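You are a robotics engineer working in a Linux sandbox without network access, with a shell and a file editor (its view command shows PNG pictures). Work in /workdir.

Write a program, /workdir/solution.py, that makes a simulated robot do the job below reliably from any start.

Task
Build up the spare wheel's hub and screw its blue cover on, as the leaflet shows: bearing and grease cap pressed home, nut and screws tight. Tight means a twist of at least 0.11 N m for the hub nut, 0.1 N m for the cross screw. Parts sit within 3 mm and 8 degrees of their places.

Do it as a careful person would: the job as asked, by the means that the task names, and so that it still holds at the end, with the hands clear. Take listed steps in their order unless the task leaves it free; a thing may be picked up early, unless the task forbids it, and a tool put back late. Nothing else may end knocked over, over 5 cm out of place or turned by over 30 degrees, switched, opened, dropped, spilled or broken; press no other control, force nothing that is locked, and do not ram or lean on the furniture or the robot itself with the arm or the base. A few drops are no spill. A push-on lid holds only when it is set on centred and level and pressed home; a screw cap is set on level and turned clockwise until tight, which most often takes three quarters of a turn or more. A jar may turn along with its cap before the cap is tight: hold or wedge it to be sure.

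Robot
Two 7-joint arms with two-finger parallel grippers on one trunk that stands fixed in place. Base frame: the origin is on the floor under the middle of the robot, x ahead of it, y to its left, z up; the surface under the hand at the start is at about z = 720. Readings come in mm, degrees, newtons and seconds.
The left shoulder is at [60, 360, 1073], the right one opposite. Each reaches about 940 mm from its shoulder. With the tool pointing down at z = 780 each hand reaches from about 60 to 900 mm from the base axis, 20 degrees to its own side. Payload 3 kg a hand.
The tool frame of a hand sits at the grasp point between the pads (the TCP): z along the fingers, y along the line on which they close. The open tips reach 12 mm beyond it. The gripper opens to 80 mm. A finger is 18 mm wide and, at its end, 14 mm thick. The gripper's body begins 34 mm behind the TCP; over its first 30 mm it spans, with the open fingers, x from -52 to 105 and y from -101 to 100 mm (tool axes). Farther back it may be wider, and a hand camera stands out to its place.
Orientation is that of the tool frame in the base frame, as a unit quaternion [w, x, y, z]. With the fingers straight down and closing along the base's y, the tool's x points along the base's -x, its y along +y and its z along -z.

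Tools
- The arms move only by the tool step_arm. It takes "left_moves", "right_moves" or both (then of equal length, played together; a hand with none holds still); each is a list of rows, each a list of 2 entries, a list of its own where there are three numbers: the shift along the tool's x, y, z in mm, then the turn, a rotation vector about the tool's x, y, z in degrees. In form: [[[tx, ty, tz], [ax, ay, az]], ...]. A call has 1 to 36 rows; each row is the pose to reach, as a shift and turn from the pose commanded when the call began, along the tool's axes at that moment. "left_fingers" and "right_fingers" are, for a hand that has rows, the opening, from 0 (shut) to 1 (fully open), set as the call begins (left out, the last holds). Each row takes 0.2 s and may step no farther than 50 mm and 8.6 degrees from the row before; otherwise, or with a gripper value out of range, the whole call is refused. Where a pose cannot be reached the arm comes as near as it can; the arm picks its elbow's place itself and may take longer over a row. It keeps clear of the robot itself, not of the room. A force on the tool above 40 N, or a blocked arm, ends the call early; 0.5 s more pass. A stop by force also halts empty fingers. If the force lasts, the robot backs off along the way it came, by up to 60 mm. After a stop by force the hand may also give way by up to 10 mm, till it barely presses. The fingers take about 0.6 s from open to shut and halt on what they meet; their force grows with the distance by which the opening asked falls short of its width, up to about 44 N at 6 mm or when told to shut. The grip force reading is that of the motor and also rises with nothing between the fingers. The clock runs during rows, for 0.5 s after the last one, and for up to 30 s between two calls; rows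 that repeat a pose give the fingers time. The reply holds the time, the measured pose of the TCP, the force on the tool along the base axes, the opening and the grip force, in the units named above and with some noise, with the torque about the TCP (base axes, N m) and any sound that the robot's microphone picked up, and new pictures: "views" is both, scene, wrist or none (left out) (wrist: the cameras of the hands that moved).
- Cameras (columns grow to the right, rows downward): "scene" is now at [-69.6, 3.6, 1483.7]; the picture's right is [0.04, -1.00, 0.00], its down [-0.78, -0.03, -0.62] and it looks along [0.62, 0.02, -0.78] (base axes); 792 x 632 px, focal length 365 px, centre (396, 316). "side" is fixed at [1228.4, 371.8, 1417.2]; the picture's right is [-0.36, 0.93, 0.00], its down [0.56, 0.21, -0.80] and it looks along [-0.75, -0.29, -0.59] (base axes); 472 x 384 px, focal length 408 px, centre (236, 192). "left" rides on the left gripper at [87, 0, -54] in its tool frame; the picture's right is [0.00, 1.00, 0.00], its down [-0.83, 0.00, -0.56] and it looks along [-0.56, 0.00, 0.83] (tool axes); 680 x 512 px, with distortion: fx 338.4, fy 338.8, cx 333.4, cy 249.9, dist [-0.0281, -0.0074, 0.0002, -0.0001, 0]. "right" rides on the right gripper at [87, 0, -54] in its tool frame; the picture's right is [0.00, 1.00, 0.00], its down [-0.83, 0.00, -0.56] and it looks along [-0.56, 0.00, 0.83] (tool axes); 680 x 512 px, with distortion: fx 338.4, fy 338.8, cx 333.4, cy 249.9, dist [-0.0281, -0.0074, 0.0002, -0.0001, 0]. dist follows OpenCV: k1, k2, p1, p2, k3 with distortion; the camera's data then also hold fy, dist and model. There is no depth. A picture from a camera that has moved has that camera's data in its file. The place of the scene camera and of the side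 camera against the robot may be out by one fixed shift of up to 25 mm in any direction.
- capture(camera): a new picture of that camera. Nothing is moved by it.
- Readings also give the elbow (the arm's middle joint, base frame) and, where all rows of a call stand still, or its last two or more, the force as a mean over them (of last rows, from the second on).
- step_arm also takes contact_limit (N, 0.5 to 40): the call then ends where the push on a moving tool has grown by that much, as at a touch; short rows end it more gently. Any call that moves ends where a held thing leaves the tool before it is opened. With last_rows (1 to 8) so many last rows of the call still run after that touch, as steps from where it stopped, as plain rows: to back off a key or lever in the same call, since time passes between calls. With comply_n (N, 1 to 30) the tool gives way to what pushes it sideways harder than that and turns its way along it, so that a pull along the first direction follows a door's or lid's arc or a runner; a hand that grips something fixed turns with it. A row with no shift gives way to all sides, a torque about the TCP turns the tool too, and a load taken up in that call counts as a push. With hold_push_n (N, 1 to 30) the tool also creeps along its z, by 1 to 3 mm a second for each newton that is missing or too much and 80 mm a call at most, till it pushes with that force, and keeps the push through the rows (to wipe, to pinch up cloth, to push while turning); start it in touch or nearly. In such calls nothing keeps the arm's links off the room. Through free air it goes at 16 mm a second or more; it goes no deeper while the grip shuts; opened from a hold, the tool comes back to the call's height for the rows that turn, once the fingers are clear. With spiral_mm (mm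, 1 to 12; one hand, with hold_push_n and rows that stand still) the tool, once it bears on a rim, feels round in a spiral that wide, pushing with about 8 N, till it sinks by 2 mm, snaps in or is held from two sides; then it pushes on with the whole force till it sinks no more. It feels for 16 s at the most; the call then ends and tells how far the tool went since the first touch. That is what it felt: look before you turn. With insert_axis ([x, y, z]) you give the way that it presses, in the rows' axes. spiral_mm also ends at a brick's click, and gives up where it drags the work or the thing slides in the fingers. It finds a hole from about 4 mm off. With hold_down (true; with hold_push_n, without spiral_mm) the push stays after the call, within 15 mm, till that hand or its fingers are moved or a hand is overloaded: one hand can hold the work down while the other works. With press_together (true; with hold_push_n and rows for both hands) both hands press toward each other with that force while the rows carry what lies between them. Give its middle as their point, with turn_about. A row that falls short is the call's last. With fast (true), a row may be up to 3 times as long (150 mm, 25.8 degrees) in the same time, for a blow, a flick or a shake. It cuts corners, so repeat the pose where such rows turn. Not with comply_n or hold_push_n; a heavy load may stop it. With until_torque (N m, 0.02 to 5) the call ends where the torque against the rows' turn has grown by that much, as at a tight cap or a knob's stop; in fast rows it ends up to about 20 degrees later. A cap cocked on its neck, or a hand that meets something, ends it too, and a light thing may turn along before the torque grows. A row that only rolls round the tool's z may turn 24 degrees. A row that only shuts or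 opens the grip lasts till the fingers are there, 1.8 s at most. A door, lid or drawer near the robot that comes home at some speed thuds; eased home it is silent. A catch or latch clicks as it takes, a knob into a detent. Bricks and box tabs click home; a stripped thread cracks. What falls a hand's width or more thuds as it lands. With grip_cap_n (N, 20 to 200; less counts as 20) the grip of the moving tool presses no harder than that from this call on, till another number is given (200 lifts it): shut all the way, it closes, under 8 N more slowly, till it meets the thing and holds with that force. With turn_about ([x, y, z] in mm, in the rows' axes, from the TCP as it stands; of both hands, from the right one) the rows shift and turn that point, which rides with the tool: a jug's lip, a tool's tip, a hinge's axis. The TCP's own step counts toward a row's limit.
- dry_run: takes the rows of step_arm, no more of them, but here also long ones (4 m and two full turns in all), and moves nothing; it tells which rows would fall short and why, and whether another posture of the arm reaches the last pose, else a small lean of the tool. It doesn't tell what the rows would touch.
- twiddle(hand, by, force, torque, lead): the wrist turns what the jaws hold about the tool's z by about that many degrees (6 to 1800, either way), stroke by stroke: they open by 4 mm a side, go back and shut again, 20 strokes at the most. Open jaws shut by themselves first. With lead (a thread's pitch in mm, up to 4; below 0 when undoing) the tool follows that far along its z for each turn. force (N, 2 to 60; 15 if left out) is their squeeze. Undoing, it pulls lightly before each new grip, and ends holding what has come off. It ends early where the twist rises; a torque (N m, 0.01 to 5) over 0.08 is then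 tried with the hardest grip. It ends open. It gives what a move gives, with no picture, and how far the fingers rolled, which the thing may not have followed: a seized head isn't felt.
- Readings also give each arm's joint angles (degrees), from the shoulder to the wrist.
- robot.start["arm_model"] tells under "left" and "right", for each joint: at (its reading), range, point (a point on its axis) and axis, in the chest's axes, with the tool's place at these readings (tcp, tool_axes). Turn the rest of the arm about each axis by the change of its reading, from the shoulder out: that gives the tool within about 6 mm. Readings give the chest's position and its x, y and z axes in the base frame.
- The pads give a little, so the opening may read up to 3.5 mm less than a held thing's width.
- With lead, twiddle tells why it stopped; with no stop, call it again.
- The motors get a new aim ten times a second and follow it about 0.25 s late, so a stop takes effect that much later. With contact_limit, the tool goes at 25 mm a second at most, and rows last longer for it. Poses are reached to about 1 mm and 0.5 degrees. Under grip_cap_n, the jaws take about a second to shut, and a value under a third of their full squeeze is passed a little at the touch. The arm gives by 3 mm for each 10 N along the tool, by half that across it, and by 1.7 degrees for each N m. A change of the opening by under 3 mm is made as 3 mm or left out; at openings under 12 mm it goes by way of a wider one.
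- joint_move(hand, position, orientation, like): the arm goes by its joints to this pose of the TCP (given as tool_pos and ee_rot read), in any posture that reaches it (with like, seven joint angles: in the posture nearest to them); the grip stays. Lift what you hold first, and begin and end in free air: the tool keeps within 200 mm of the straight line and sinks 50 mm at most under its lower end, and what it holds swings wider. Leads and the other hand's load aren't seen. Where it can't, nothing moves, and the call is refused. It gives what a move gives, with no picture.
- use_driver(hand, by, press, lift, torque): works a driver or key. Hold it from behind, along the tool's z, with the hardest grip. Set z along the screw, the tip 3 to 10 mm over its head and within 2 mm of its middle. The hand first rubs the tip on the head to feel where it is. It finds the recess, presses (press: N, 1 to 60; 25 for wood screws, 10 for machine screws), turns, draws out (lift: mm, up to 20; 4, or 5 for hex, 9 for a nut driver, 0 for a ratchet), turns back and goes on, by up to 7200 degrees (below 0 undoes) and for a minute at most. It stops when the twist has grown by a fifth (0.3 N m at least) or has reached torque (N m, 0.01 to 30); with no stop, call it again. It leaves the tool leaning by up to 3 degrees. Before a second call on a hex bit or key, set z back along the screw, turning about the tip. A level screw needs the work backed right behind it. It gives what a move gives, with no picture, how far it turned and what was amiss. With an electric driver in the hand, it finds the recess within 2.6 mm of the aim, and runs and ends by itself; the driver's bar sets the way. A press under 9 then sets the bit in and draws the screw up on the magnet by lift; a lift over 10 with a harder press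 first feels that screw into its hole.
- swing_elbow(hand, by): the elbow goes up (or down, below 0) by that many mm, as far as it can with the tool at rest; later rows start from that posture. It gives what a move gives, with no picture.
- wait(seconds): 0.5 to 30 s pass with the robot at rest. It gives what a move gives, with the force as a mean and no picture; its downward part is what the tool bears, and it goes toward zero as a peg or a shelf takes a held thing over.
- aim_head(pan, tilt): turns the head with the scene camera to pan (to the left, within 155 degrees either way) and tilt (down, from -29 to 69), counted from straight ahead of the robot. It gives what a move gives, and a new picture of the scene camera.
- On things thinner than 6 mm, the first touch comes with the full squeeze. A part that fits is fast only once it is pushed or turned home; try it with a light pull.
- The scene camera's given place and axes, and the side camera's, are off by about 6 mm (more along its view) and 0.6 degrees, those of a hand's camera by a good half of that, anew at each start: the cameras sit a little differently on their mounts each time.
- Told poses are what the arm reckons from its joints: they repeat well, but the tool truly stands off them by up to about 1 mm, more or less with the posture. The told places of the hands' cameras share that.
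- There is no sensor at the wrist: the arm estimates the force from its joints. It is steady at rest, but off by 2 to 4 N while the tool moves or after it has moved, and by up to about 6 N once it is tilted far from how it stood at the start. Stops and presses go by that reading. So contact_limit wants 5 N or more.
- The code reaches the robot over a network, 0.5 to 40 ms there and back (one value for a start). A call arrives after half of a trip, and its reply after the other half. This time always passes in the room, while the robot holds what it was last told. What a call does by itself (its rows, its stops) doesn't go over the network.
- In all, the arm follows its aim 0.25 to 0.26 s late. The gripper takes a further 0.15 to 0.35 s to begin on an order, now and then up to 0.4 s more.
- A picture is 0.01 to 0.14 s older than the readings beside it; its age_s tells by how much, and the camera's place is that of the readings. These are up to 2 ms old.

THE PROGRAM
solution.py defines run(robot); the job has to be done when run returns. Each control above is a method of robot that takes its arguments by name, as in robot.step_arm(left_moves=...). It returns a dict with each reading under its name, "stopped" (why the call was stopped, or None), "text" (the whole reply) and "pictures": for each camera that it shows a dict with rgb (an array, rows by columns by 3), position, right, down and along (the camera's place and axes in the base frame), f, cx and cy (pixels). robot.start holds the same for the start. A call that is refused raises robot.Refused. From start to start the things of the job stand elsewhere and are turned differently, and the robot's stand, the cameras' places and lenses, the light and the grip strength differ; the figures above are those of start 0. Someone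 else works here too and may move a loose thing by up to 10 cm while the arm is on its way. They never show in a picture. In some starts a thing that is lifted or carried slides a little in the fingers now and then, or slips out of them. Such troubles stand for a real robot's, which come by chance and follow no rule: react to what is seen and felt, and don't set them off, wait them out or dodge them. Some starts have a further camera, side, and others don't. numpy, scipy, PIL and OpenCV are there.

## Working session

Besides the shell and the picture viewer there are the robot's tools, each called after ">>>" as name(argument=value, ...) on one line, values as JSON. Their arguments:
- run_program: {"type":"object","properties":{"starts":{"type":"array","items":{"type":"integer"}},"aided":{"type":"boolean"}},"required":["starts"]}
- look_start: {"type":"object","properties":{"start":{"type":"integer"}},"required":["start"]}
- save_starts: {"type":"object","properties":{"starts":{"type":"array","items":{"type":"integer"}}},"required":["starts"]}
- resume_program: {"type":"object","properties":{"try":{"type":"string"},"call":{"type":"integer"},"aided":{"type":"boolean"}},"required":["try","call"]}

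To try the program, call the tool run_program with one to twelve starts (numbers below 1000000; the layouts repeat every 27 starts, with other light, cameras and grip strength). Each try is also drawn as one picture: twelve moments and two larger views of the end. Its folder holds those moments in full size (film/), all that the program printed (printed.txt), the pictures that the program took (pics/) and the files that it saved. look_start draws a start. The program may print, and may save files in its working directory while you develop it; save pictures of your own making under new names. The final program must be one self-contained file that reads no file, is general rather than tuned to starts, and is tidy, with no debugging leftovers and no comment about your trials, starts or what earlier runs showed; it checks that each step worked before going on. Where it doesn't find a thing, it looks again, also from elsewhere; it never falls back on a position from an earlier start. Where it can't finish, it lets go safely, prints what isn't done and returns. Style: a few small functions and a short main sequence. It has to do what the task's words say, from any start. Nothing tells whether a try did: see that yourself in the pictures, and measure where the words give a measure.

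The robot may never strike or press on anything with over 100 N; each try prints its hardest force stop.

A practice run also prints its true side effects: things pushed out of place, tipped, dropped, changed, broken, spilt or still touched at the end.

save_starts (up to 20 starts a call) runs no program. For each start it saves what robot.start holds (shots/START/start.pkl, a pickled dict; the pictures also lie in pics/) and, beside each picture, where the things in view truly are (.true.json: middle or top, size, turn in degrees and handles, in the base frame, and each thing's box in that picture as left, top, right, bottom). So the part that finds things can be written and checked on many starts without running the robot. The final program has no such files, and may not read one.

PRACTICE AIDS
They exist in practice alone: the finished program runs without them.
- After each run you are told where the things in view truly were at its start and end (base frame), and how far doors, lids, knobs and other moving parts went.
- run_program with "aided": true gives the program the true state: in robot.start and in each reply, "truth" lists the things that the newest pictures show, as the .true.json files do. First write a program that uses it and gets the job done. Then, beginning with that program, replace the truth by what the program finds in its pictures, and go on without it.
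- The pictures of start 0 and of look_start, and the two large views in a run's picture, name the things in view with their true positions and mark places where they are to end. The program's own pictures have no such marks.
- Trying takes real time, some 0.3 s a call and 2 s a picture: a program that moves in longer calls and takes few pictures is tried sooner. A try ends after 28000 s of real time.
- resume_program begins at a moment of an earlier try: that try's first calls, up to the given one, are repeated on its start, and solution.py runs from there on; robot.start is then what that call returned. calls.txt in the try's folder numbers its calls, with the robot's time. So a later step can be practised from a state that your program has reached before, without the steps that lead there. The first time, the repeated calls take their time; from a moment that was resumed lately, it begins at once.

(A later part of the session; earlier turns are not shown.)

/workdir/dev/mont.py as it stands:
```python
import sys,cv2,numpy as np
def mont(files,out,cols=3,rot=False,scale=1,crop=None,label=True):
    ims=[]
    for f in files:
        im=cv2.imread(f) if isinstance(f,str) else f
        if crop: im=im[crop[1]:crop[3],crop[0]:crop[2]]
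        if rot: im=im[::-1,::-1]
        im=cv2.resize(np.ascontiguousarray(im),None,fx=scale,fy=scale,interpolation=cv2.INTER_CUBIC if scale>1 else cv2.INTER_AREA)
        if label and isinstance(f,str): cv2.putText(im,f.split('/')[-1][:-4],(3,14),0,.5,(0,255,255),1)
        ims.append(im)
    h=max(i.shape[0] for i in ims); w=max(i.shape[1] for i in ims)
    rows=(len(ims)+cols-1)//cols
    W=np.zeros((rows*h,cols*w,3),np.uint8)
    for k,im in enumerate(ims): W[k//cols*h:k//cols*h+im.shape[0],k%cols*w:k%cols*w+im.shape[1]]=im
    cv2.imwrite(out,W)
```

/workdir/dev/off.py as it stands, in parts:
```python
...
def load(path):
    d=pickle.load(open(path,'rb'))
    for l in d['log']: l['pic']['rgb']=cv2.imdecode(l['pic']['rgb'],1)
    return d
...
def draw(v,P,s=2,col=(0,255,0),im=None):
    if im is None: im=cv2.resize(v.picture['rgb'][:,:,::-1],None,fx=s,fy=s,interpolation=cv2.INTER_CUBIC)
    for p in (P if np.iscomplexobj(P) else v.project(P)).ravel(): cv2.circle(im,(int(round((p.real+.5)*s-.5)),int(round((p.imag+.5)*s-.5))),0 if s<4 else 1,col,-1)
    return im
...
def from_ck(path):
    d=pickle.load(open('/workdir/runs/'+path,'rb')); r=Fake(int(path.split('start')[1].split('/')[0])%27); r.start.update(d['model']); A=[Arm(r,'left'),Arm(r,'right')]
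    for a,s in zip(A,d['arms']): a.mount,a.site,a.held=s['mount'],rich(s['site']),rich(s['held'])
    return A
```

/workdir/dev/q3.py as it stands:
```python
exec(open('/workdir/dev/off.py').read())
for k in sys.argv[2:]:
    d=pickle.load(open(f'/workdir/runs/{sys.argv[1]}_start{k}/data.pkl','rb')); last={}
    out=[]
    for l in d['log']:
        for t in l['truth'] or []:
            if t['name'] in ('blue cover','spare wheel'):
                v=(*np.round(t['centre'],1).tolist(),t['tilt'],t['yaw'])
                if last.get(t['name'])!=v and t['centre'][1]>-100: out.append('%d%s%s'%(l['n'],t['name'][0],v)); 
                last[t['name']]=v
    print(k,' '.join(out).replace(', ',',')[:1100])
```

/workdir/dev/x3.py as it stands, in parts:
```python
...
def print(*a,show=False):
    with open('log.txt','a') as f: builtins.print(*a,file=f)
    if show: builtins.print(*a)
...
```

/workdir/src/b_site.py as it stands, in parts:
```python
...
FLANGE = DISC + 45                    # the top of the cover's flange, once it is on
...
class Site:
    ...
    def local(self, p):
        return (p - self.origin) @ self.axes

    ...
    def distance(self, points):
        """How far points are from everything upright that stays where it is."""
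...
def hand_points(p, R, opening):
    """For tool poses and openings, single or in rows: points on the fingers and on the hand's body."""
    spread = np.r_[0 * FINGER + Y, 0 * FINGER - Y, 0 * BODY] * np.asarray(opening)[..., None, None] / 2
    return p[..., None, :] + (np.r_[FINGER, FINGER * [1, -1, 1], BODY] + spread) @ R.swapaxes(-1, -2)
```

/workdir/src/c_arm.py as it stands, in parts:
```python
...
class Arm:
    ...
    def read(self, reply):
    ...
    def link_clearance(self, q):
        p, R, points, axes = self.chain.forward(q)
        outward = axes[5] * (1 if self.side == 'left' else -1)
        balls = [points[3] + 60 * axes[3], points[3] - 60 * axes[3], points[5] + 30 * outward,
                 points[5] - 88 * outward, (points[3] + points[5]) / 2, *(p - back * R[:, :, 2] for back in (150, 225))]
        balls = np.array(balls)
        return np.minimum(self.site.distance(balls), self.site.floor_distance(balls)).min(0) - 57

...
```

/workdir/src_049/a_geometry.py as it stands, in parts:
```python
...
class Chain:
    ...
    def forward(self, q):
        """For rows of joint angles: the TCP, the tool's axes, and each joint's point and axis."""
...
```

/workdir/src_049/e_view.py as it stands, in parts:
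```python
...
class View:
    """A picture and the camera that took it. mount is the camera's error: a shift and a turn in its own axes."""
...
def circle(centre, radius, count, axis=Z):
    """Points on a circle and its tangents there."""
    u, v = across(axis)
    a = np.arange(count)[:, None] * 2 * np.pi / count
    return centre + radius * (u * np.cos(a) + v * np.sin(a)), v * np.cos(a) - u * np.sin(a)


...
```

```bash
cd /workdir; for k in 7 19 16; do echo == $k; grep -A300 "DONE seat bush 4" runs/052_start$k/log.txt | grep -v -E "^CHECK|POSTURE|again t|grip screw|reach in|REFUSED" | sed -E 's/ M \[[^]]*\]//; s/ +/ /g' | cut -c1-170 | head -52; done; python dev/q3.py 052 7 19 16 | cut -c1-400; grep seated runs/052_*/log.txt | awk '{print $3}' | sort | tr '\n' ' '
```

```text
== 7
DONE seat bush 4 t 521.1 [([72.4, -72.5, 816.0], 0, -179.0), ([-73.6, -73.4, 816.0], 0, -161.0), ([-74.5, 74.6, 816.0], 0, -180.0), ([72.5, 73.5, 816.0], 0, -28.0)]
 cover [ 451.57 -149.85 756.75 0.14] 0.5838509316770186
 cover over [-0.3 0.16 3.11] [-0.04 0.16 -0.38]
 cover down [ 0.1 0.06 -0.99] [ 0. 0. -0.38]
 cover [436.56 215.15 822.22 -0.9 ] 0.484472049689441
 cover over [ 0.52 -0.04 2.91] [-0.36 0.02 -0.07]
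 cover down [ 0.82 0.26 -1.09] [-0.11 -0.03 -0.07]
 cover [437.45 215.91 821.76 -0.19] 0.5124223602484472
 cover over [-0.07 -0.3 3.61] [-0.07 -0.35 -0.3 ]
 cover down [-0.37 -0.3 -1.29] [-0.06 -0.1 -0.2 ]
 cover [436.47 214.72 822.09 -0.75] 0.5248447204968945
 cover over [0.09 0.2 2.81] [-0.11 -0.03 0.19]
 cover down [ 0.19 0.9 -1.09] [ 0.03 -0.11 -0.03]
 cover [436.63 216.21 822.79 -0.29] 0.45652173913043476
DONE fit the cover t 525.4 
 hole [-0.53 -0.63 0. ] 0.5588235294117647
screw in 0.3 t 677.9 [510.5 141. 838.2] F [-0.1 3. 0.6] op 9.8 | stopped in row 12 (left hand): the force on the tool changed by as much as was asked; the 
stroke 256 t 686.7 [511.2 140.6 837.8] F [ 2.3 -3. 0.9] op 9.4 | 
stroke 478 t 697.2 [510.2 141.5 837.4] F [2.7 0. 2.8] op 9.5 | 
stroke 702 t 706.9 [510.7 140.8 835.9] F [ 6.3 -2.2 1.7] op 9.5 | 
DONE put screw 1 in t 709.5 [([72.4, -73.5, 820.0], 0, -108.0)]
 hole [-1.56 -0.05 -0. ] 0.5882352941176471
screw in 0.9 t 735.8 [363.2 288.7 839. ] F [-0.8 2.1 1.7] op 9.4 | stopped in row 7 (left hand): the force on the tool changed by as much as was asked; the c
stroke 214 t 744.5 [363.6 288.1 838.4] F [-3.2 3.2 0.7] op 9.4 | 
stroke 432 t 754.5 [363.2 287.9 837.9] F [-8.3 2.8 -0.1] op 9.4 | 
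stroke 656 t 764.6 [363.3 288.1 837.3] F [-9.1 -1.9 1.1] op 9.4 | 
stroke 883 t 774.5 [363.4 288.3 837.1] F [-9. 1.9 0.5] op 9.4 | 
DONE put screw 2 in t 777.2 [([-74.5, 73.6, 819.0], 0, 95.0)]
 set down screw False [ 78. 328. 747.]
 look_for ['screw'] [ 80. 330. 736.] ['screw(81,330|80|1.41) err [ 0.5 -0.3 0.6]/80']
 set down screw True [ 2. 281. 758.]
 hole [ 1.73 -0.57 0. ] 0.5
screw in 0.7 t 870.7 [512.3 289.8 839. ] F [-1. 1.1 0.9] op 9.4 | stopped in row 7 (left hand): the force on the tool changed by as much as was asked; the c
stroke 250 t 880.0 [511.6 287.9 837.7] F [2.5 1.8 0.2] op 9.4 | 
stroke 478 t 889.6 [511. 287.9 837.4] F [0.1 1.8 1. ] op 9.6 | 
stroke 703 t 900.0 [511.2 288.1 836.8] F [0.8 1.4 1.4] op 9.4 | 
DONE put screw 3 in t 902.8 [([73.5, 73.5, 820.0], 0, 11.0), ([-73.5, 73.6, 819.0], 0, 95.0)]
 set down screw False [ 87. 334. 747.]
 look_for ['screw'] [ 80. 330. 736.] ['screw(80,329|80|1.51) err [ 0.1 -0.8 0.6]/80']
 set down screw True [ 2. 281. 759.]
 hole [-1.33 -2.69 0. ] 0.5
screw in 0.3 t 997.8 [364.7 142.5 838.2] F [-0.6 4. 1.5] op 9.5 | stopped in row 8 (left hand): the force on the tool changed by as much as was asked; the c
stroke 296 t 1007.0 [363.7 141.2 838. ] F [-1.5 4.1 0.5] op 9.4 | 
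stroke 593 t 1018.0 [363.7 141. 836.2] F [ 1.8 1.6 -0.5] op 9.4 | 
stroke 891 t 1030.0 [363.7 140.8 836. ] F [-0.2 1.2 0.3] op 9.5 | 
DONE put screw 4 in t 1032.8 [([73.5, 73.5, 820.0], 0, 11.0), ([-73.6, -73.4, 819.0], 0, -141.0), ([-73.5, 73.6, 819.0], 0, 95.0)]
 driver grasp (np.float64(50.0), np.float64(15.0)) 2.648655521035948
driver t 1050.3 [344.6 476.2 798.5] F [-0.7 1.5 0. ] op 33.0 | 
 head [ 73.32 -74.53 832. ] 0.35294117647058826 tip [ -1.09 0.88 181.49] 0.08401251
driven -0.7 t 1157.0 [ 508.9 141.6 1014.2] F [0.6 1.2 0.1] op 31.9 | turned: 140.0
 [([73.5, 73.5, 820.0], 0, 11.0), ([-73.6, -73.4, 819.0], 0, -141.0), ([-73.5, 73.6, 819.0], 0, 95.0), ([73.4, -73.5, 818.0], 0, -170.0)]
 head [ 73.28 -74.5 832. ] 0.4117647058823529 tip [ 1.11 0.88 181.49] 0.2098167
== 19
DONE seat bush 4 t 646.3 [([73.9, 74.1, 816.0], 0, 90.0), ([-73.2, -72.8, 817.0], 6, 31.0), ([73.8, -73.9, 816.0], 0, -39.0), ([-74.1, 73.2, 816.0], 0, -52.0)]
 cover [ 451.67 -250.42 757.33 0.06] 0.593167701863354
 cover over [0.72 0.15 3.43] [-0.1 0.06 -0.46]
 cover down [ 0.72 0.35 -0.67] [ 0. 0. -0.46]
 cover [437.22 114.59 823.33 -0.82] 0.6012461059190031
 cover over [-0.91 0.03 3.23] [ 0.08 -0.14 -0.24]
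 cover down [-0.81 0.23 0.93] [ 0.08 -0.14 -0.24]
 cover [435.53 114.59 823.18 4.03] 0.6242236024844721
 cover over [-0.26 0.19 2.83] [ 0.29 -0.18 0.43]
 cover down [-0.36 -0.31 0.03] [ 0.26 -0.02 0.27]
 cover [436.06 114.32 823.3 0.3 ] 0.6055900621118012
 cover over [-0.16 -0.48 2.93] [-0. -0. -0.07]
 cover down [ 0.24 -0.18 -0.07] [-0. -0. -0.18]
 cover [437.08 114.06 823.44 0.07] 0.6428571428571429
DONE fit the cover t 650.5 
 hole [ 0.25 -1.61 -0. ] 0.5
screw in 1.2 t 804.4 [510.1 42.6 839.5] F [-0.4 1.8 1.8] op 9.3 | stopped in row 8 (left hand): the force on the tool changed by as much as was asked; the c
stroke 246 t 813.0 [510.4 41.3 839.2] F [ 4.4 0.2 -0.3] op 9.7 | 
stroke 466 t 823.0 [510.6 41.3 838.5] F [2.9 0.6 0.5] op 9.5 | 
stroke 682 t 833.4 [510.6 41.3 837.8] F [ 4.5 -0.2 -1.1] op 9.3 | 
stroke 900 t 843.2 [510.5 41.4 837.4] F [ 4.4 -1.7 3.1] op 9.5 | 
DONE put screw 1 in t 845.8 [([72.8, -73.9, 819.0], 0, 44.0)]
 hole [-3.44 -2.51 -0. ] 0.4117647058823529
 drift 10.1 t 877.6 [361.4 186.3 848.4] F [-0.8 2.8 2. ] op 9.7 | stopped in row 8 (left hand): the force on the tool changed by as much as was asked; the c
screw in 0.3 t 882.8 [363.6 188.4 838.6] F [-0.6 2.3 -0.7] op 9.7 | stopped in row 9 (left hand): the force on the tool changed by as much as was asked; the c
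stroke 259 t 892.2 [363.3 188.8 838.3] F [-7.5 2.4 1.4] op 9.7 | 
stroke 558 t 902.8 [362.9 188.8 837.3] F [-6. 7.1 3.1] op 9.3 | 
stroke 857 t 913.2 [363.5 188.5 836.7] F [-8.6 0.9 -1.6] op 9.5 | 
DONE put screw 2 in t 915.8 [([-74.1, 73.2, 819.0], 0, 179.0)]
 set down screw True [ 1. 280. 758.]
 hole [ 0. -0. 0.] 0.2647058823529412
screw in 0.1 t 970.7 [512.1 190.5 837.9] F [-0.2 -0.4 -0.7] op 9.7 | stopped in row 12 (left hand): the force on the tool changed by as much as was asked; the 
stroke 249 t 979.7 [510.5 188.5 837.7] F [-1.5 0.7 -1.3] op 9.7 | 
stroke 472 t 990.1 [510.6 188.2 836.6] F [-0.2 -0.7 -0.3] op 9.7 | 
stroke 696 t 1000.2 [510.9 188.1 835.9] F [-0.4 -1.3 -0.9] op 9.9 | 
stroke 920 t 1009.6 [510.7 188.4 836.4] F [-1.6 1.7 -0.5] op 9.3 | 
DONE put screw 3 in t 1012.0 [([73.9, 73.1, 819.0], 0, 92.0), ([-74.1, 73.2, 819.0], 0, 180.0)]
 set down screw False [ 78. 328. 748.]
 look_for ['screw'] [ 80. 330. 736.] ['screw(79,328|80|1.48) err [ 0.4 -1. 0.6]/80']
 look_for ['screw'] [ 79. 328. 737.] ['screw(79,328|80|1.47) err [ 0.2 -0.9 0.6]/80']
the screw lies elsewhere: trying again
 set down screw True [ 2. 281. 759.]
 hole [-0.58 -2.68 -0. ] 0.35294117647058826
screw in 1.7 t 1128.4 [363.8 41.8 839.4] F [-1.8 0.6 -1.4] op 9.9 | stopped in row 7 (left hand): the force on the tool changed by as much as was asked; the c
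stroke 287 t 1137.5 [363.7 40.8 839.5] F [ 1.9 0. -1. ] op 9.7 | 
stroke 519 t 1148.1 [363.8 41.3 838.3] F [ 0.2 1.2 -2. ] op 9.3 | 
stroke 749 t 1158.7 [363.4 41.6 837. ] F [-2.2 3.6 -1.1] op 9.5 | 
DONE put screw 4 in t 1160.9 [([73.9, 73.1, 819.0], 0, 95.0), ([-74.2, -73.8, 819.0], 0, -94.0), ([-74.1, 73.2, 819.0], 0, -180.0)]
 driver grasp (np.float64(50.0), np.float64(15.0)) 3.515344265944688
driver t 1175.4 [344.1 376.6 798.9] F [ 0. 0.2 -2.5] op 33.2 | 
 head [ 72.94 -75.03 832. ] 0.2647058823529412 tip [ 0.96 -0.24 182.1 ] 0.16209936
driven -2.9 t 1283.2 [ 508. 43.1 1017. ] F [ 0.1 -0.1 -3.4] op 31.7 | turned: 554.0
== 16
DONE seat bush 4 t 596.0 [([-74.1, -74.5, 816.0], 0, -139.0), ([72.9, -73.7, 816.0], 0, 23.0), ([-74.0, 73.5, 816.0], 0, 0.0), ([73.0, 72.3, 817.0], 5, 180.0)]
 cover [ 551.83 -249.83 756.89 -0.08] 0.6801242236024845
 cover over [-0.44 0.29 2.95] [-0.04 -0.11 -0.27]
 cover down [ 0.06 -0.31 -0.55] [0.04 0.11 0.19]
 cover [536.25 114.96 822.2 0.33] 0.5496894409937888
 cover over [-0.52 -0.12 3.05] [-0.12 0.3 -0.27]
 cover down [ 0.08 -0.22 -1.35] [ 0.04 0.1 -0.27]
 cover [537.59 114.47 823.1 -0.49] 0.6645962732919255
 cover over [0.14 0.6 2.95] [-0.13 -0.32 0.14]
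 cover down [-0.66 0.4 -0.25] [-0.24 -0.27 0.14]
 cover [536.04 115.46 822.12 0.08] 0.5652173913043478
DONE fit the cover t 599.6 
 hole [ 0.36 -1.08 0. ] 0.6176470588235294
screw in 2.1 t 730.6 [611.1 41.5 840.3] F [-0.4 -1.6 -0.7] op 9.6 | stopped in row 11 (left hand): the force on the tool changed by as much as was asked; the 
stroke 263 t 740.4 [610.8 41.6 839. ] F [ 1. -2.8 -1.9] op 9.2 | 
stroke 483 t 750.9 [610.7 41.8 838.9] F [ 5.1 -5.7 -0.7] op 9.2 | 
stroke 699 t 760.8 [610.9 41.4 838.3] F [ 6.4 -3. 1.9] op 9.2 | 
stroke 914 t 770.8 [611. 41.2 838.2] F [11.4 -4.6 0.4] op 9.2 | 
DONE put screw 1 in t 774.1 [([72.9, -73.7, 819.0], 0, -32.0)]
 set down screw True [ 1. 280. 759.]
 hole [-4.03 -3.13 0. ] 0.7058823529411765
 spiral 12.6 t 829.4 [459.4 188.4 850.9] F [-1.5 -0.7 5.6] op 9.2 | stopped in row 3 (left hand): the force on the tool changed by as much as was asked; the c
screw in 3.4 t 843.0 [455.7 183.4 841.7] F [ 0.5 -1.7 0.2] op 9.2 | stopped in row 3 (left hand): the force on the tool changed by as much as was asked; the c
stroke 271 t 851.9 [463. 187.1 843.1] F [-4.9 -3.9 5.2] op 9.2 | 
stroke 501 t 862.2 [462.1 187.6 841.9] F [-5.9 -1.8 5.9] op 9.2 | 
the screw has not stayed in its hole: trying again
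 look_for ['screw'] [ -5. 274. 743.] ['screw(96,360|80|1.09) err [100.9 86.7 -6.4]/0']
 look_for ['screw'] [ 96. 360. 737.] ['screw(205,283|80|0.97) err [205.9 42.4 0.6]/80']
the screw lies elsewhere: trying again
 look_for ['screw'] [205. 284. 737.] ['screw(154,160|80|1.05) err [155.3 -80.6 0.6]/80']
the screw lies elsewhere: trying again
 set down screw False [ 88. 332. 747.]
 look_for ['screw'] [ 80. 330. 736.] ['screw(78,330|80|1.40) err [-1.3 -0.2 0.6]/80']
 set down screw True [ 2. 281. 758.]
 hole [-0. -0. 0.] 0.17647058823529413
 spiral 13.0 t 989.8 [462.5 190.9 851.2] F [-0.9 -1.3 0.8] op 9.6 | stopped in row 4 (left hand): the force on the tool changed by as much as was asked; the c
 spiral 7.1 t 1005.9 [458.6 188.5 845.3] F [-1. 0.4 1.8] op 9.2 | stopped in row 4 (left hand): the force on the tool changed by as much as was asked; the c
the screw did not go in: trying again
 set down screw True [ -5. 276. 762.]
 look_for ['screw'] [ -5. 274. 743.] ['screw(-4,264|80|1.26) err [-0. 0.3 -7.4]/78']
the screw lies elsewhere: trying again
 driver grasp (np.float64(50.0), np.float64(8.0)) 0.7273444824084521
driver t 1065.4 [440. 376.8 797.3] F [-0.6 -2.5 -1.1] op 33.0 | 
the left arm found no way: trying again
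laid t 1171.4 [437.5 376.6 749.3] F [-1. -1.2 0.7] op 32.0 | 
 driver grasp (np.float64(50.0), np.float64(8.0)) 0.72467981494361
 look_for ['screwdriver'] [-100. 312. 744.] ['screwdriver(-101,312|87|1.37) err [ 0.3 -13.5 -2.7]/0']
the screwdriver lies elsewhere: trying again
 driver grasp (np.float64(50.0), np.float64(8.0)) 0.7333114400899235
driver t 1213.0 [437.7 378.6 796.5] F [-0.4 -1.1 -1.6] op 33.0 | 
STOP call 848 stopped (left hand): the force on the tool passed its limit at 40 N (the reading left [586.3, 96.3, 1014.4] [-0.7, -0.3, 0.6] [28.1, 10.2, -1.6, 114.0, 0.4,
the left arm was stopped on its way: trying again
7 0s(437.0,215.0,779.0,0,-90.0) 49b(437.0,215.0,837.0,0,-91.0) 52b(438.0,216.0,837.0,0,-90.0) 55b(437.0,214.0,837.0,0,-91.0) 58b(437.0,216.0,837.0,0,-90.0) 63b(435.0,215.0,837.0,0,-90.0) 66b(439.0,215.0,837.0,0,-90.0) 73b(437.0,213.0,837.0,0,-90.0) 80b(438.0,216.0,837.0,0,-90.0)
19 0s(437.0,115.0,779.0,0,-90.0) 61b(438.0,115.0,837.0,0,-91.0) 64b(436.0,115.0,837.0,0,-86.0) 67b(436.0,115.0,837.0,0,-90.0) 70b(437.0,114.0,837.0,0,-90.0) 75b(434.0,114.0,837.0,0,-89.0) 78b(439.0,115.0,837.0,0,-90.0) 82b(437.0,113.0,837.0,0,-90.0) 92b(438.0,116.0,837.0,0,-90.0) 98b(438.0,116.0,836.0,0,-90.0)
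16 0s(537.0,115.0,779.0,0,-90.0) 52b(537.0,115.0,837.0,0,-90.0) 55b(538.0,114.0,837.0,0,-90.0) 58b(537.0,115.0,837.0,0,-90.0) 63b(534.0,114.0,837.0,0,-89.0) 67b(535.0,113.0,837.0,0,-88.0) 78b(535.0,113.0,837.0,0,-87.0)
0.95 0.97 1.04 1.08 1.23 1.28 1.34 1.34 1.34 1.34 1.35 1.36 1.36 1.39 1.39 1.41 1.43 1.46 1.49 1.50 
```

```bash
cd /workdir; cat > dev/q9.py <<'EOF'
exec(open('/workdir/dev/off.py').read())
d=load('/workdir/runs/052_start7/data.pkl')
ims=[]
for n in (63,66,80):
    for l in d['log'][n-1:n+1]:
        ims.append(l['pic']['rgb'][:,:,::-1])
cv2.imwrite('/workdir/v/a.png',np.vstack([np.hstack(ims[:2]),np.hstack(ims[4:6])]))
EOF
python dev/q9.py; for k in 7 19; do grep -A30 "DONE put screw 4" runs/052_start$k/log.txt | grep -E "head|driven|back|STOP|DONE" | sed -E 's/ M \[[^]]*\]//; s/ +/ /g' | cut -c1-260 | head -9; done
```

```text
DONE put screw 4 in t 1032.8 [([73.5, 73.5, 820.0], 0, 11.0), ([-73.6, -73.4, 819.0], 0, -141.0), ([-73.5, 73.6, 819.0], 0, 95.0)]
 head [ 73.32 -74.53 832. ] 0.35294117647058826 tip [ -1.09 0.88 181.49] 0.08401251
driven -0.7 t 1157.0 [ 508.9 141.6 1014.2] F [0.6 1.2 0.1] op 31.9 | turned: 140.0
 head [ 73.28 -74.5 832. ] 0.4117647058823529 tip [ 1.11 0.88 181.49] 0.2098167
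driven 2.1 t 1222.7 [ 509.3 140.2 1011.4] F [-1.3 1.8 0.5] op 30.7 | turned: 729.0
 head [ 71.59 -75.18 832. ] 0.4117647058823529 tip [ 7.11 0.68 181.49] 0.20296574
STOP call 803 the twist has grown left [514.1, 141.5, 1004.8] [-0.2, 0.7, 2.3] [22.7, -3.8, 2.8, 134.1, 1.5, 47.3, -8.7] _run_module_as_main>_run_code><module>>run>persist>tighten
driven 8.9 t 1263.0 [ 514.1 141.5 1004.8] F [-0.2 0.7 2.3] op 30.6 | turned: 168.0 ; stopped: the twist has grown
DONE drive screw 1 t 1265.3 
DONE put screw 4 in t 1160.9 [([73.9, 73.1, 819.0], 0, 95.0), ([-74.2, -73.8, 819.0], 0, -94.0), ([-74.1, 73.2, 819.0], 0, -180.0)]
 head [ 72.94 -75.03 832. ] 0.2647058823529412 tip [ 0.96 -0.24 182.1 ] 0.16209936
driven -2.9 t 1283.2 [ 508. 43.1 1017. ] F [ 0.1 -0.1 -3.4] op 31.7 | turned: 554.0
 head [ 72.68 -74.13 832. ] 0.3235294117647059 tip [ 5.36 0.36 182.1 ] 0.12831497
STOP call 899 the twist has grown left [511.4, 40.1, 1007.1] [-1.0, 1.8, -1.6] [12.4, 5.9, 23.1, 121.3, -1.9, 54.3, -130.1] _run_module_as_main>_run_code><module>>run>persist>tighten
driven 7.1 t 1355.0 [ 511.4 40.1 1007.1] F [-1. 1.8 -1.6] op 32.3 | turned: 394.0 ; stopped: the twist has grown
DONE drive screw 1 t 1357.3 
STOP call 903 stopped (left hand): the force on the tool passed its limit at 49 N (the reading left [514.4, 78.7, 1001.7] [-1.1, 1.9, 0.8] [12.0, 2.1, 19.7, 127.2, -0.1, 50.0, -83.2] persist>tighten>aim_driver>go>travel><genexpr>>by_joints
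STOP call 905 stopped (left hand): the force on the tool passed its limit at 47 N (the reading left [513.4, 103.2, 994.3] [-1.3, 0.9, -0.1] [11.6, 0.1, 18.1, 131.0, -0.4, 47.2, -57.1] persist>tighten>aim_driver>go>travel><genexpr>>by_joints
```

View /workdir/v/a.png

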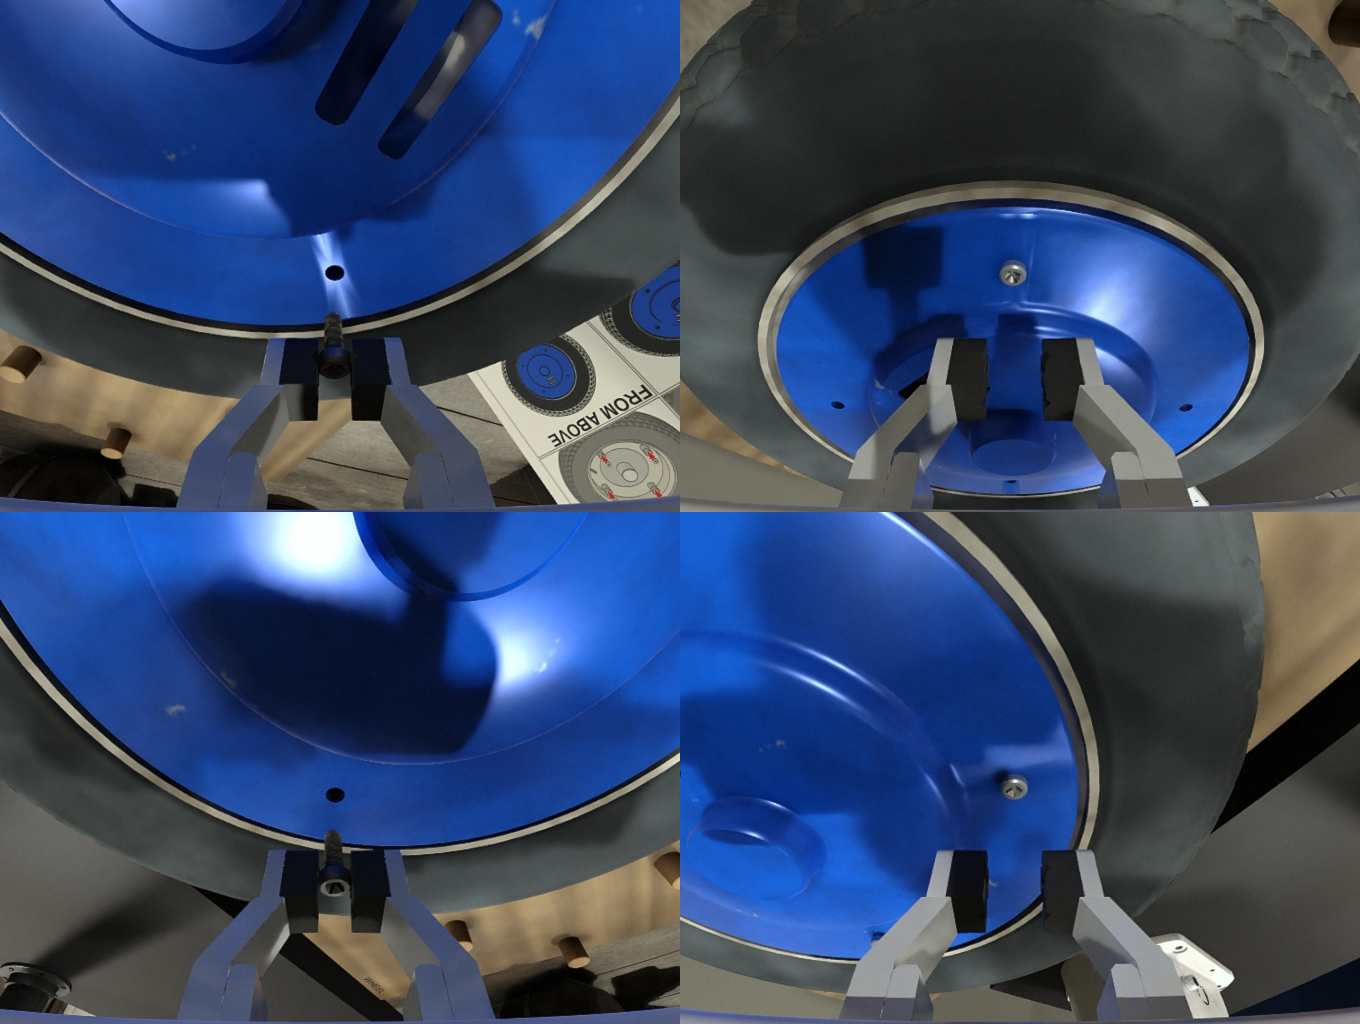

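```bash
cd /workdir; grep -h -B1 -E "^driven" runs/04*/log.txt runs/05[01]*/log.txt runs/03*/log.txt 2>/dev/null | grep -v "^--" | sed -E 's/ M \[[^]]*\]//; s/ F \[[^]]*\]//; s/ +/ /g' | cut -c1-150 | head -60; cat src_049/m_screws.py | tail -28
```

```text
['turned: 384.0', 'stopped: the twist has grown']
driven t 955.0 [ 510.1 142.6 1006.5] op 28.6 | turned: 384.0 ; stopped: the twist has grown
['turned: 0.0', 'stopped: the twist has grown']
driven t 977.4 [ 510.9 141.5 1006.5] op 28.9 | turned: 0.0 ; stopped: the twist has grown
['turned: 0.0', 'stopped: the twist has grown']
driven t 1007.3 [ 511.1 290.3 1006.6] op 28.9 | turned: 0.0 ; stopped: the twist has grown
['turned: 4.0', 'stopped: the twist has grown']
driven t 1027.7 [ 512.6 286.6 1006.2] op 28.9 | turned: 4.0 ; stopped: the twist has grown
STOP call 613 the twist has grown left [507.5, 291.6, 1006.9] [0.2, 0.4, 1.1] [22.4, -12.0, -13.7, 142.0, -3.2, 49.3, -25.2] _run_module_as_main>_run_
driven t 941.0 [ 507.5 291.6 1006.9] op 28.9 | turned: 5.0 ; stopped: the twist has grown
head [510.15 141.38 827.65] 0.29411764705882354 tip [ -0.2 0.8 183. ] 0.04749298 (817.0, -20.0)
driven t 979.1 [ 508.5 139.6 1006.3] op 30.9 | turned: 199.0
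head [509.4 141.83 827.65] 0.3235294117647059 tip [ 2.8 0.6 183. ] 0.1663456 (816.0, 72.0)
driven t 1023.9 [ 512. 141.8 1005.6] op 28.7 | turned: 29.0
STOP call 615 the twist has grown left [508.8, 142.6, 1005.5] [-1.4, 1.9, -0.6] [19.2, -3.9, 6.5, 133.6, 1.1, 49.8, -127.7] _run_module_as_main>_run_c
driven 3.7 t 970.2 [ 508.8 142.6 1005.5] op 30.6 | turned: 460.0 ; stopped: the twist has grown
STOP call 626 the twist has grown left [510.9, 288.9, 1005.3] [-0.2, 1.9, 0.5] [16.6, -10.8, -7.6, 141.2, -1.6, 49.4, -32.8] _run_module_as_main>_run_
driven 3.8 t 1005.4 [ 510.9 288.9 1005.3] op 30.9 | turned: 20.0 ; stopped: the twist has grown
STOP call 637 the twist has grown left [510.8, 141.7, 1004.6] [-1.0, 1.2, 1.3] [25.1, -3.5, 0.8, 133.3, -0.5, 49.7, 43.0] _run_module_as_main>_run_cod
driven 4.6 t 1035.5 [ 510.8 141.7 1004.6] op 31.9 | turned: 0.0 ; stopped: the twist has grown
STOP call 648 the twist has grown left [510.5, 290.0, 1004.6] [-0.6, 2.5, 1.7] [8.3, -11.0, 0.7, 141.9, -0.2, 48.4, 45.4] _run_module_as_main>_run_cod
driven 4.6 t 1063.2 [ 510.5 290. 1004.6] op 32.6 | turned: 0.0 ; stopped: the twist has grown


# ---------------------------------------------------------------- the screws

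def start_screw(arm, post):
    """Puts a screw through the cover and runs it down with the fingers till its head bears."""
    hole = arm.site.at(*post, FLANGE)
    lower(arm, fetch(arm, SCREW, hole - 1.5 * Z), 16, 4, step=1.5)
    st(arm, 'screw in')
    start, turned = arm.p.copy(), arm.spin(270)
    while turned < 2000:
        take_anew(arm, np.r_[start[:2], max(start[2] - turned / 360, hole[2] + TIP + 1.5)], 14, 200)
        turned += arm.spin(300)
        st(arm, 'stroke %d' % turned); print(seen(arm, SCREW))
    arm.release(14)
    arm.move(start + 40 * Z)
    arm.site.unfitted[SCREW] -= 1
```

```bash
cd /workdir; cat > dev/q9.py <<'EOF'
exec(open('/workdir/dev/off.py').read())
d=load('/workdir/runs/052_start7/data.pkl')
ims=[]
for n in (63,80):
    l=d['log'][n]; v=View(l['pic'],l['mount'])
    c=[t['centre'] for t in l['truth'] if t['name']=='blue cover'][0]; print(c)
    im=None
    for r,z,col in ((80,0,(0,255,0)),(85,0,(0,255,255)),(80,10,(0,0,255)),(131.9,-1.65,(255,255,255))):
        im=draw(v,circle(np.r_[c[:2],FLANGE+z],r,160)[0],s=4,col=col,im=im)
    ims.append(im[4*180:4*360,4*200:4*460])
cv2.imwrite('/workdir/v/a.png',np.vstack(ims))
EOF
python dev/q9.py
```

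```text
[435.0, 215.0, 837.0]
[438.0, 216.0, 837.0]
```

View /workdir/v/a.png

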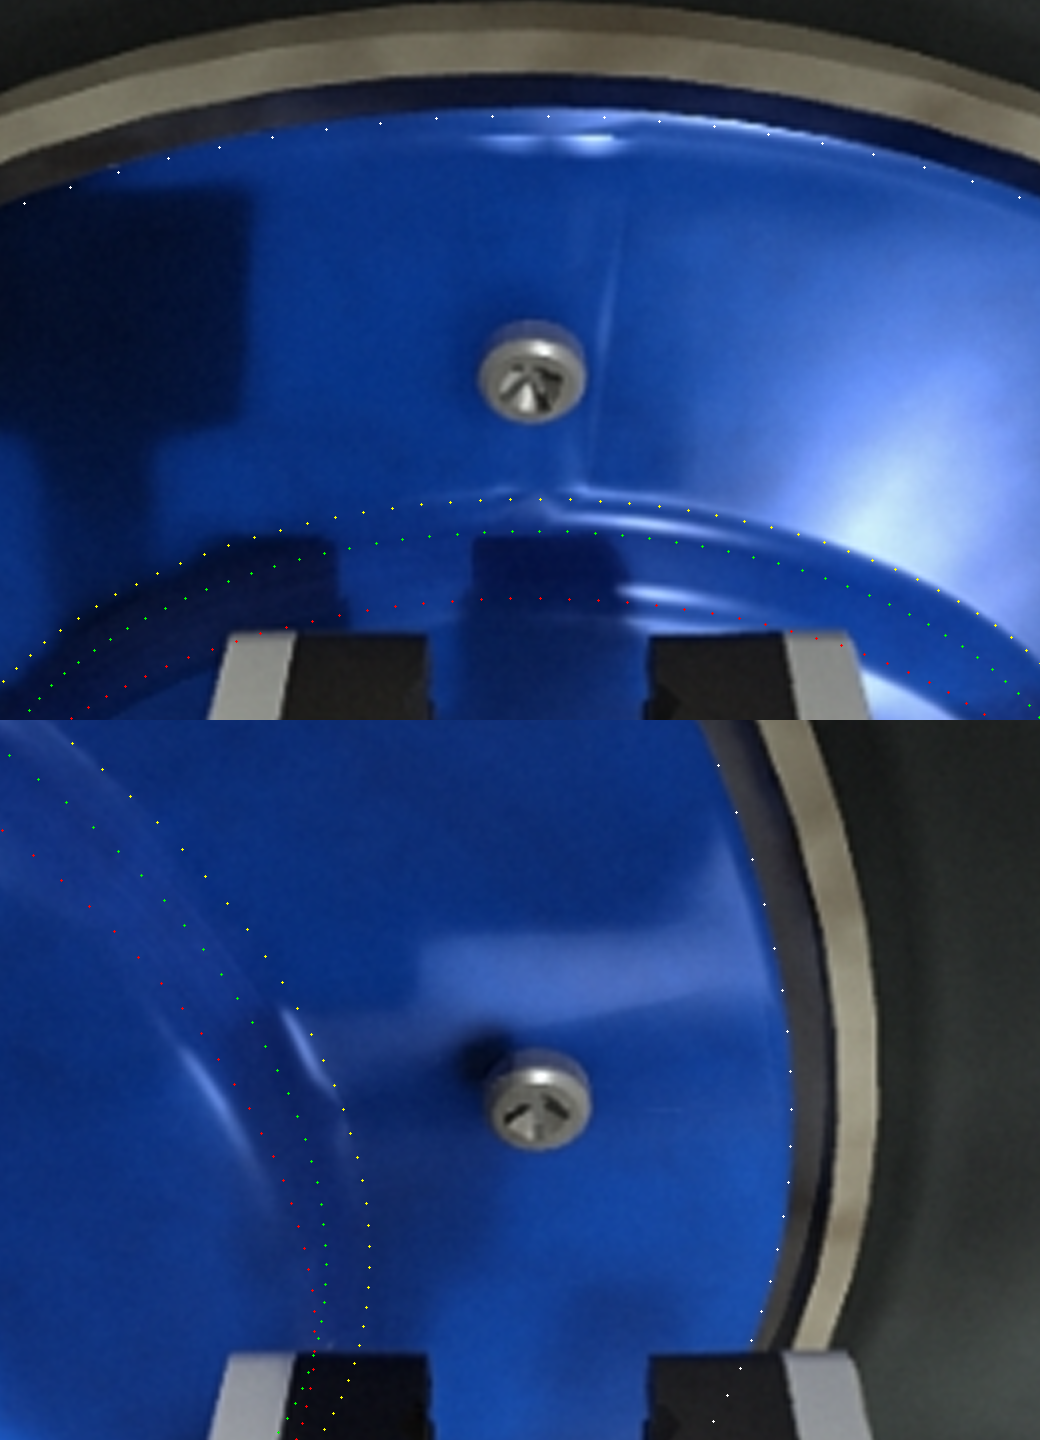

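```bash
cd /workdir; grep -A60 "DONE seat bush 2" runs/052_start6/log.txt | grep -v -E "^CHECK|POSTURE|REFUSED" | sed -E 's/ M \[[^]]*\]//; s/ +/ /g' | cut -c1-150 | tail -42 | head -30; echo; grep -A60 "DONE seat bush 3" runs/052_start1/log.txt | grep -v -E "^CHECK|POSTURE|REFUSED" | sed -E 's/ M \[[^]]*\]//; s/ +/ /g' | cut -c1-250 | head -24
```

```text
 driver grasp (np.float64(50.0), np.float64(15.0)) 3.440416610258472
 look_for ['screwdriver'] [-100. 311. 744.] ['screwdriver(-95,314|87|1.48) err [ -1.3 -13.4 -2.7]/0']
 again t 700.9 False screwdriver(-99,311|86|1.55) err [ -6.1 -16.4 -2.7]/0 0.89 0.00 [4.7 2.5]
the screwdriver lies elsewhere: trying again
 driver grasp (np.float64(35.0), np.float64(15.0)) 4.300939807949115
 again t 710.9 True screwdriver(-94,314|87|1.48) err [ -1.3 -13.5 -2.7]/0 1.00 0.00 [ 0.1 -0.2]
 grip screwdriver sq 1 pitch 0 w 33.5 t 721.3 [339.8 344.8 752.6] F [1.8 0. 1.6] op 33.2 | 
STOP call 477 stopped in row 4 (left hand): the held thing left the tool; the commanded pose i left [346.2, 343.9, 798.3] [1.9, 1.3, 0.9] [5.5, 3.7, -
a part slipped out: trying again
 look_for ['screwdriver'] [-89. 313. 790.] ['screwdriver(-108,312|86|1.46) err [ 2. -13.9 -0.7]/79']
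 driver grasp (np.float64(35.0), np.float64(15.0)) 5.219229585398491
 again t 741.7 True screwdriver(-108,312|86|1.46) err [ 2.2 -14. -0.7]/79 0.86 0.00 [ 0.4 -0.3]
 grip screwdriver sq 1 pitch 0 w 33.5 t 751.2 [325.1 343.4 753.6] F [ 2.2 -0.6 2.9] op 29.8 | 
driver t 752.4 [330.3 341.7 798. ] F [ 1.8 -0.5 0.8] op 29.8 | 
reach in t 785.2 [ 560.1 39.4 1027.7] F [-2.1 0.6 3.3] op 5.0 | 
reach in t 802.5 [ 559.8 40. 1127. ] F [2.4 1. 2.7] op 32.9 | 
 tip [ -2.69 2.29 181.49] 0.26938415
RAKE [('rubber bush', array([191., 473., 728.]), 90), ('rubber bush', array([ 54., 476., 728.]), 24)]
 tip [176.2 476.9 720.4] F [2.7 0.3 4. ] None bush(190,473,28|90,179)
 tip [238.7 478. 722.3] F [ 2.1 -1.2 2.4] None bush(190,473,28|90,179)
 tip [248.3 469.7 720.2] F [3.7 0. 1.9] None bush(190,473,28|90,179)
 tip [274.9 466.7 722. ] F [ 1.9 -1.1 1.8] None 
 look_for ['bush'] [275. 467. 722.] ['bush(192,472|90|0.88) err [ 1.9 0.4 -0. ]/90']
RAKE [('rubber bush', array([192., 473., 728.]), 90), ('rubber bush', array([ 54., 476., 728.]), 24)]
 tip [173.8 477.8 722. ] F [3.7 0.9 3.6] None bush(190,473,28|90,179)
 tip [240.4 477.4 721.7] F [ 1.6 -0.6 1.4] None bush(190,473,28|90,179)
 tip [247.4 470.7 721.7] F [2.5 0.5 1.7] None bush(190,473,28|90,179)
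 tip [276.4 466.2 721.8] F [ 1.4 -1.4 1.6] None 
 look_for ['bush'] [276. 466. 722.] ['bush(191,472|90|0.90) err [ 1. 0.2 -0. ]/90']
RAKE [('rubber bush', array([191., 473., 728.]), 90), ('rubber bush', array([ 54., 476., 728.]), 24)]

DONE seat bush 3 t 491.9 [([73.6, -73.8, 815.9], 0, 68.0), ([72.8, 73.2, 816.9], 5, -92.0), ([-73.2, 73.3, 815.9], 0, -179.0)]
STOP call 363 stopped (left hand): the force on the tool passed its limit at 40 N (the reading left [389.2, 505.6, 819.0] [-1.2, -1.3, 0.0] [31.5, 11.3, -44.1, 155.0, -52.8, 35.3, -22.4] parts_of>survey>survey>look_at>travel><genexpr>>by_joints
the left arm was stopped on its way: trying again
 survey 12 t 566.4 screw(-4,274|0|0.95) screw(-5,320|0|0.90) screwdriver(-98,312|87|1.25) screw(85,409|80|1.28) screw(-15,191|80|1.00) bush(-80,-195|60|0.89)
 look_for ['bush'] [ -81. -195. 832.] []
 again t 580.0 False bush(-80,-195|60|0.89) err [-154.3 -121.5 16. ]/0 0.39 0.37 [-1.8 2. ]
the rubber bush lies elsewhere: trying again
 survey 12 t 612.9 screw(-3,274|0|0.85) screw(-4,320|0|0.95) screwdriver(-99,311|87|1.08) screw(85,409|80|1.27) screw(-17,191|80|1.04) bush(92,-64|90|0.88)
 driver grasp (np.float64(50.0), np.float64(15.0)) 3.457858971021064
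 again t 630.7 True screwdriver(-99,311|87|1.08) err [ 0.3 -13.7 -2.7]/0 0.89 0.00 [-0.1 0.2]
 grip screwdriver sq 1 pitch 0 w 33.5 t 639.4 [338.6 326.5 754.1] F [ 0.7 -1.1 -0.1] op 33.0 | 
driver t 640.7 [344. 326.3 798.7] F [ 0.4 -0.9 -1.9] op 33.0 | 
the left arm found no way: trying again
reach in t 665.2 [ 560.4 39.7 1028.2] F [ 1. -1.8 0.4] op 5.1 | 
reach in t 680.0 [ 560.2 40. 1127.1] F [-0.2 -1.1 -0.7] op 32.4 | 
reach in t 700.2 [ 560.5 40.1 1028.1] F [ 0.9 -2.7 0.5] op 5.1 | 
reach in t 720.2 [ 560. 40. 1110.5] F [ 0. 1.7 -0.5] op 32.4 | 
STOP call 506 stopped in row 8 (left hand): the force on the tool passed its limit at 40 N (th left [338.6, 326.7, 752.2] [-0.3, -0.7, -0.4] [-24.3, 16.8, 22.6, 163.5, -25.1, 17.2, -67.2] fetch>lay_driver_back>lower>sink>feel>move>rows
laid t 740.0 [338.6 326.7 752.2] F [-0.3 -0.7 -0.4] op 32.4 | stopped in row 8 (left hand): the force on the tool passed its limit at 40 N (the readings
STOP call 507 stopped in row 1 (left hand): the force on the tool passed its limit at 45 N (th left [337.5, 326.8, 753.4] [-0.8, -0.2, 4.2] [-24.7, 16.4, 23.1, 163.9, -24.7, 17.1, -67.6] seat_bush>fetch>lay_driver_back>let_go>release>hold>rows
 driver grasp (np.float64(50.0), np.float64(15.0)) 3.4575113753329516
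 look_for ['screwdriver'] [-100. 312. 744.] ['screwdriver(-97,311|87|1.47) err [ -1.2 -13.4 -2.7]/0']
 again t 757.7 False screwdriver(-99,311|87|1.08) err [ -3.7 -13.7 -2.7]/0 0.93 0.00 [2.5 0.6]
the screwdriver lies elsewhere: trying again
```

```bash
cd /workdir; cat > dev/q9.py <<'EOF'
exec(open('/workdir/dev/off.py').read())
d=load('/workdir/runs/052_start6/data.pkl')
ns=[l['n'] for l in d['log'] if l['tag']=='rake']; print(ns[:6])
ims=[d['log'][n]['pic']['rgb'][:,:,::-1] for n in (ns[0]-1,ns[0])]
for n in (ns[0]-1,ns[0]):
    l=d['log'][n]; t=[t for t in l['truth'] if 'driver' in t['name']]
    if t: print((np.array(t[0]['centre'])-l['p'])@l['R'],t[0]['tilt'])
cv2.imwrite('/workdir/v/a.png',np.hstack(ims))
L,R=from_ck('052_start1/ck_10.pkl'); L.opening=80
q=np.array([[31.5, 11.3, -44.1, 155.0, -52.8, 35.3, -22.4]]); p,Rm,pts,ax=L.chain.forward(q)
print(L.site.local(p),Rm[0],L.link_clearance(q),L.site.distance(hand_points(p,Rm,80)).min(),[L.site.local(x[0]).round() for x in pts])
EOF
python dev/q9.py; grep -n "" runs/052_start1/calls.txt | sed -n 358,366p | cut -c1-330
```

```text
[52, 53, 54, 55, 58, 59]
[ 2.9 -0.  75.5] 86
[78.6 15.  14.6] 50
[[-47.4 440.8 819.2]] [[-0.5  0.9 -0.2]
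 [ 0.7  0.5  0.5]
 [ 0.6  0.1 -0.8]] [39.4] -1.871306776950803 [array([-377.,  296., 1073.]), array([-377.,  296., 1073.]), array([-324.,  263., 1383.]), array([-245.,  282., 1371.]), array([ -69.,  367., 1031.]), array([ -69.,  367., 1031.]), array([-26., 386., 900.])]
358:358 519.6 s joint_move
359:359 519.6 s capture
360:360 521.7 s joint_move
361:361 523.9 s joint_move
362:362 523.9 s capture
363:363 526.2 s joint_move
364:364 526.9 s step_arm
365:365 528.0 s step_arm
366:366 529.1 s step_arm
```

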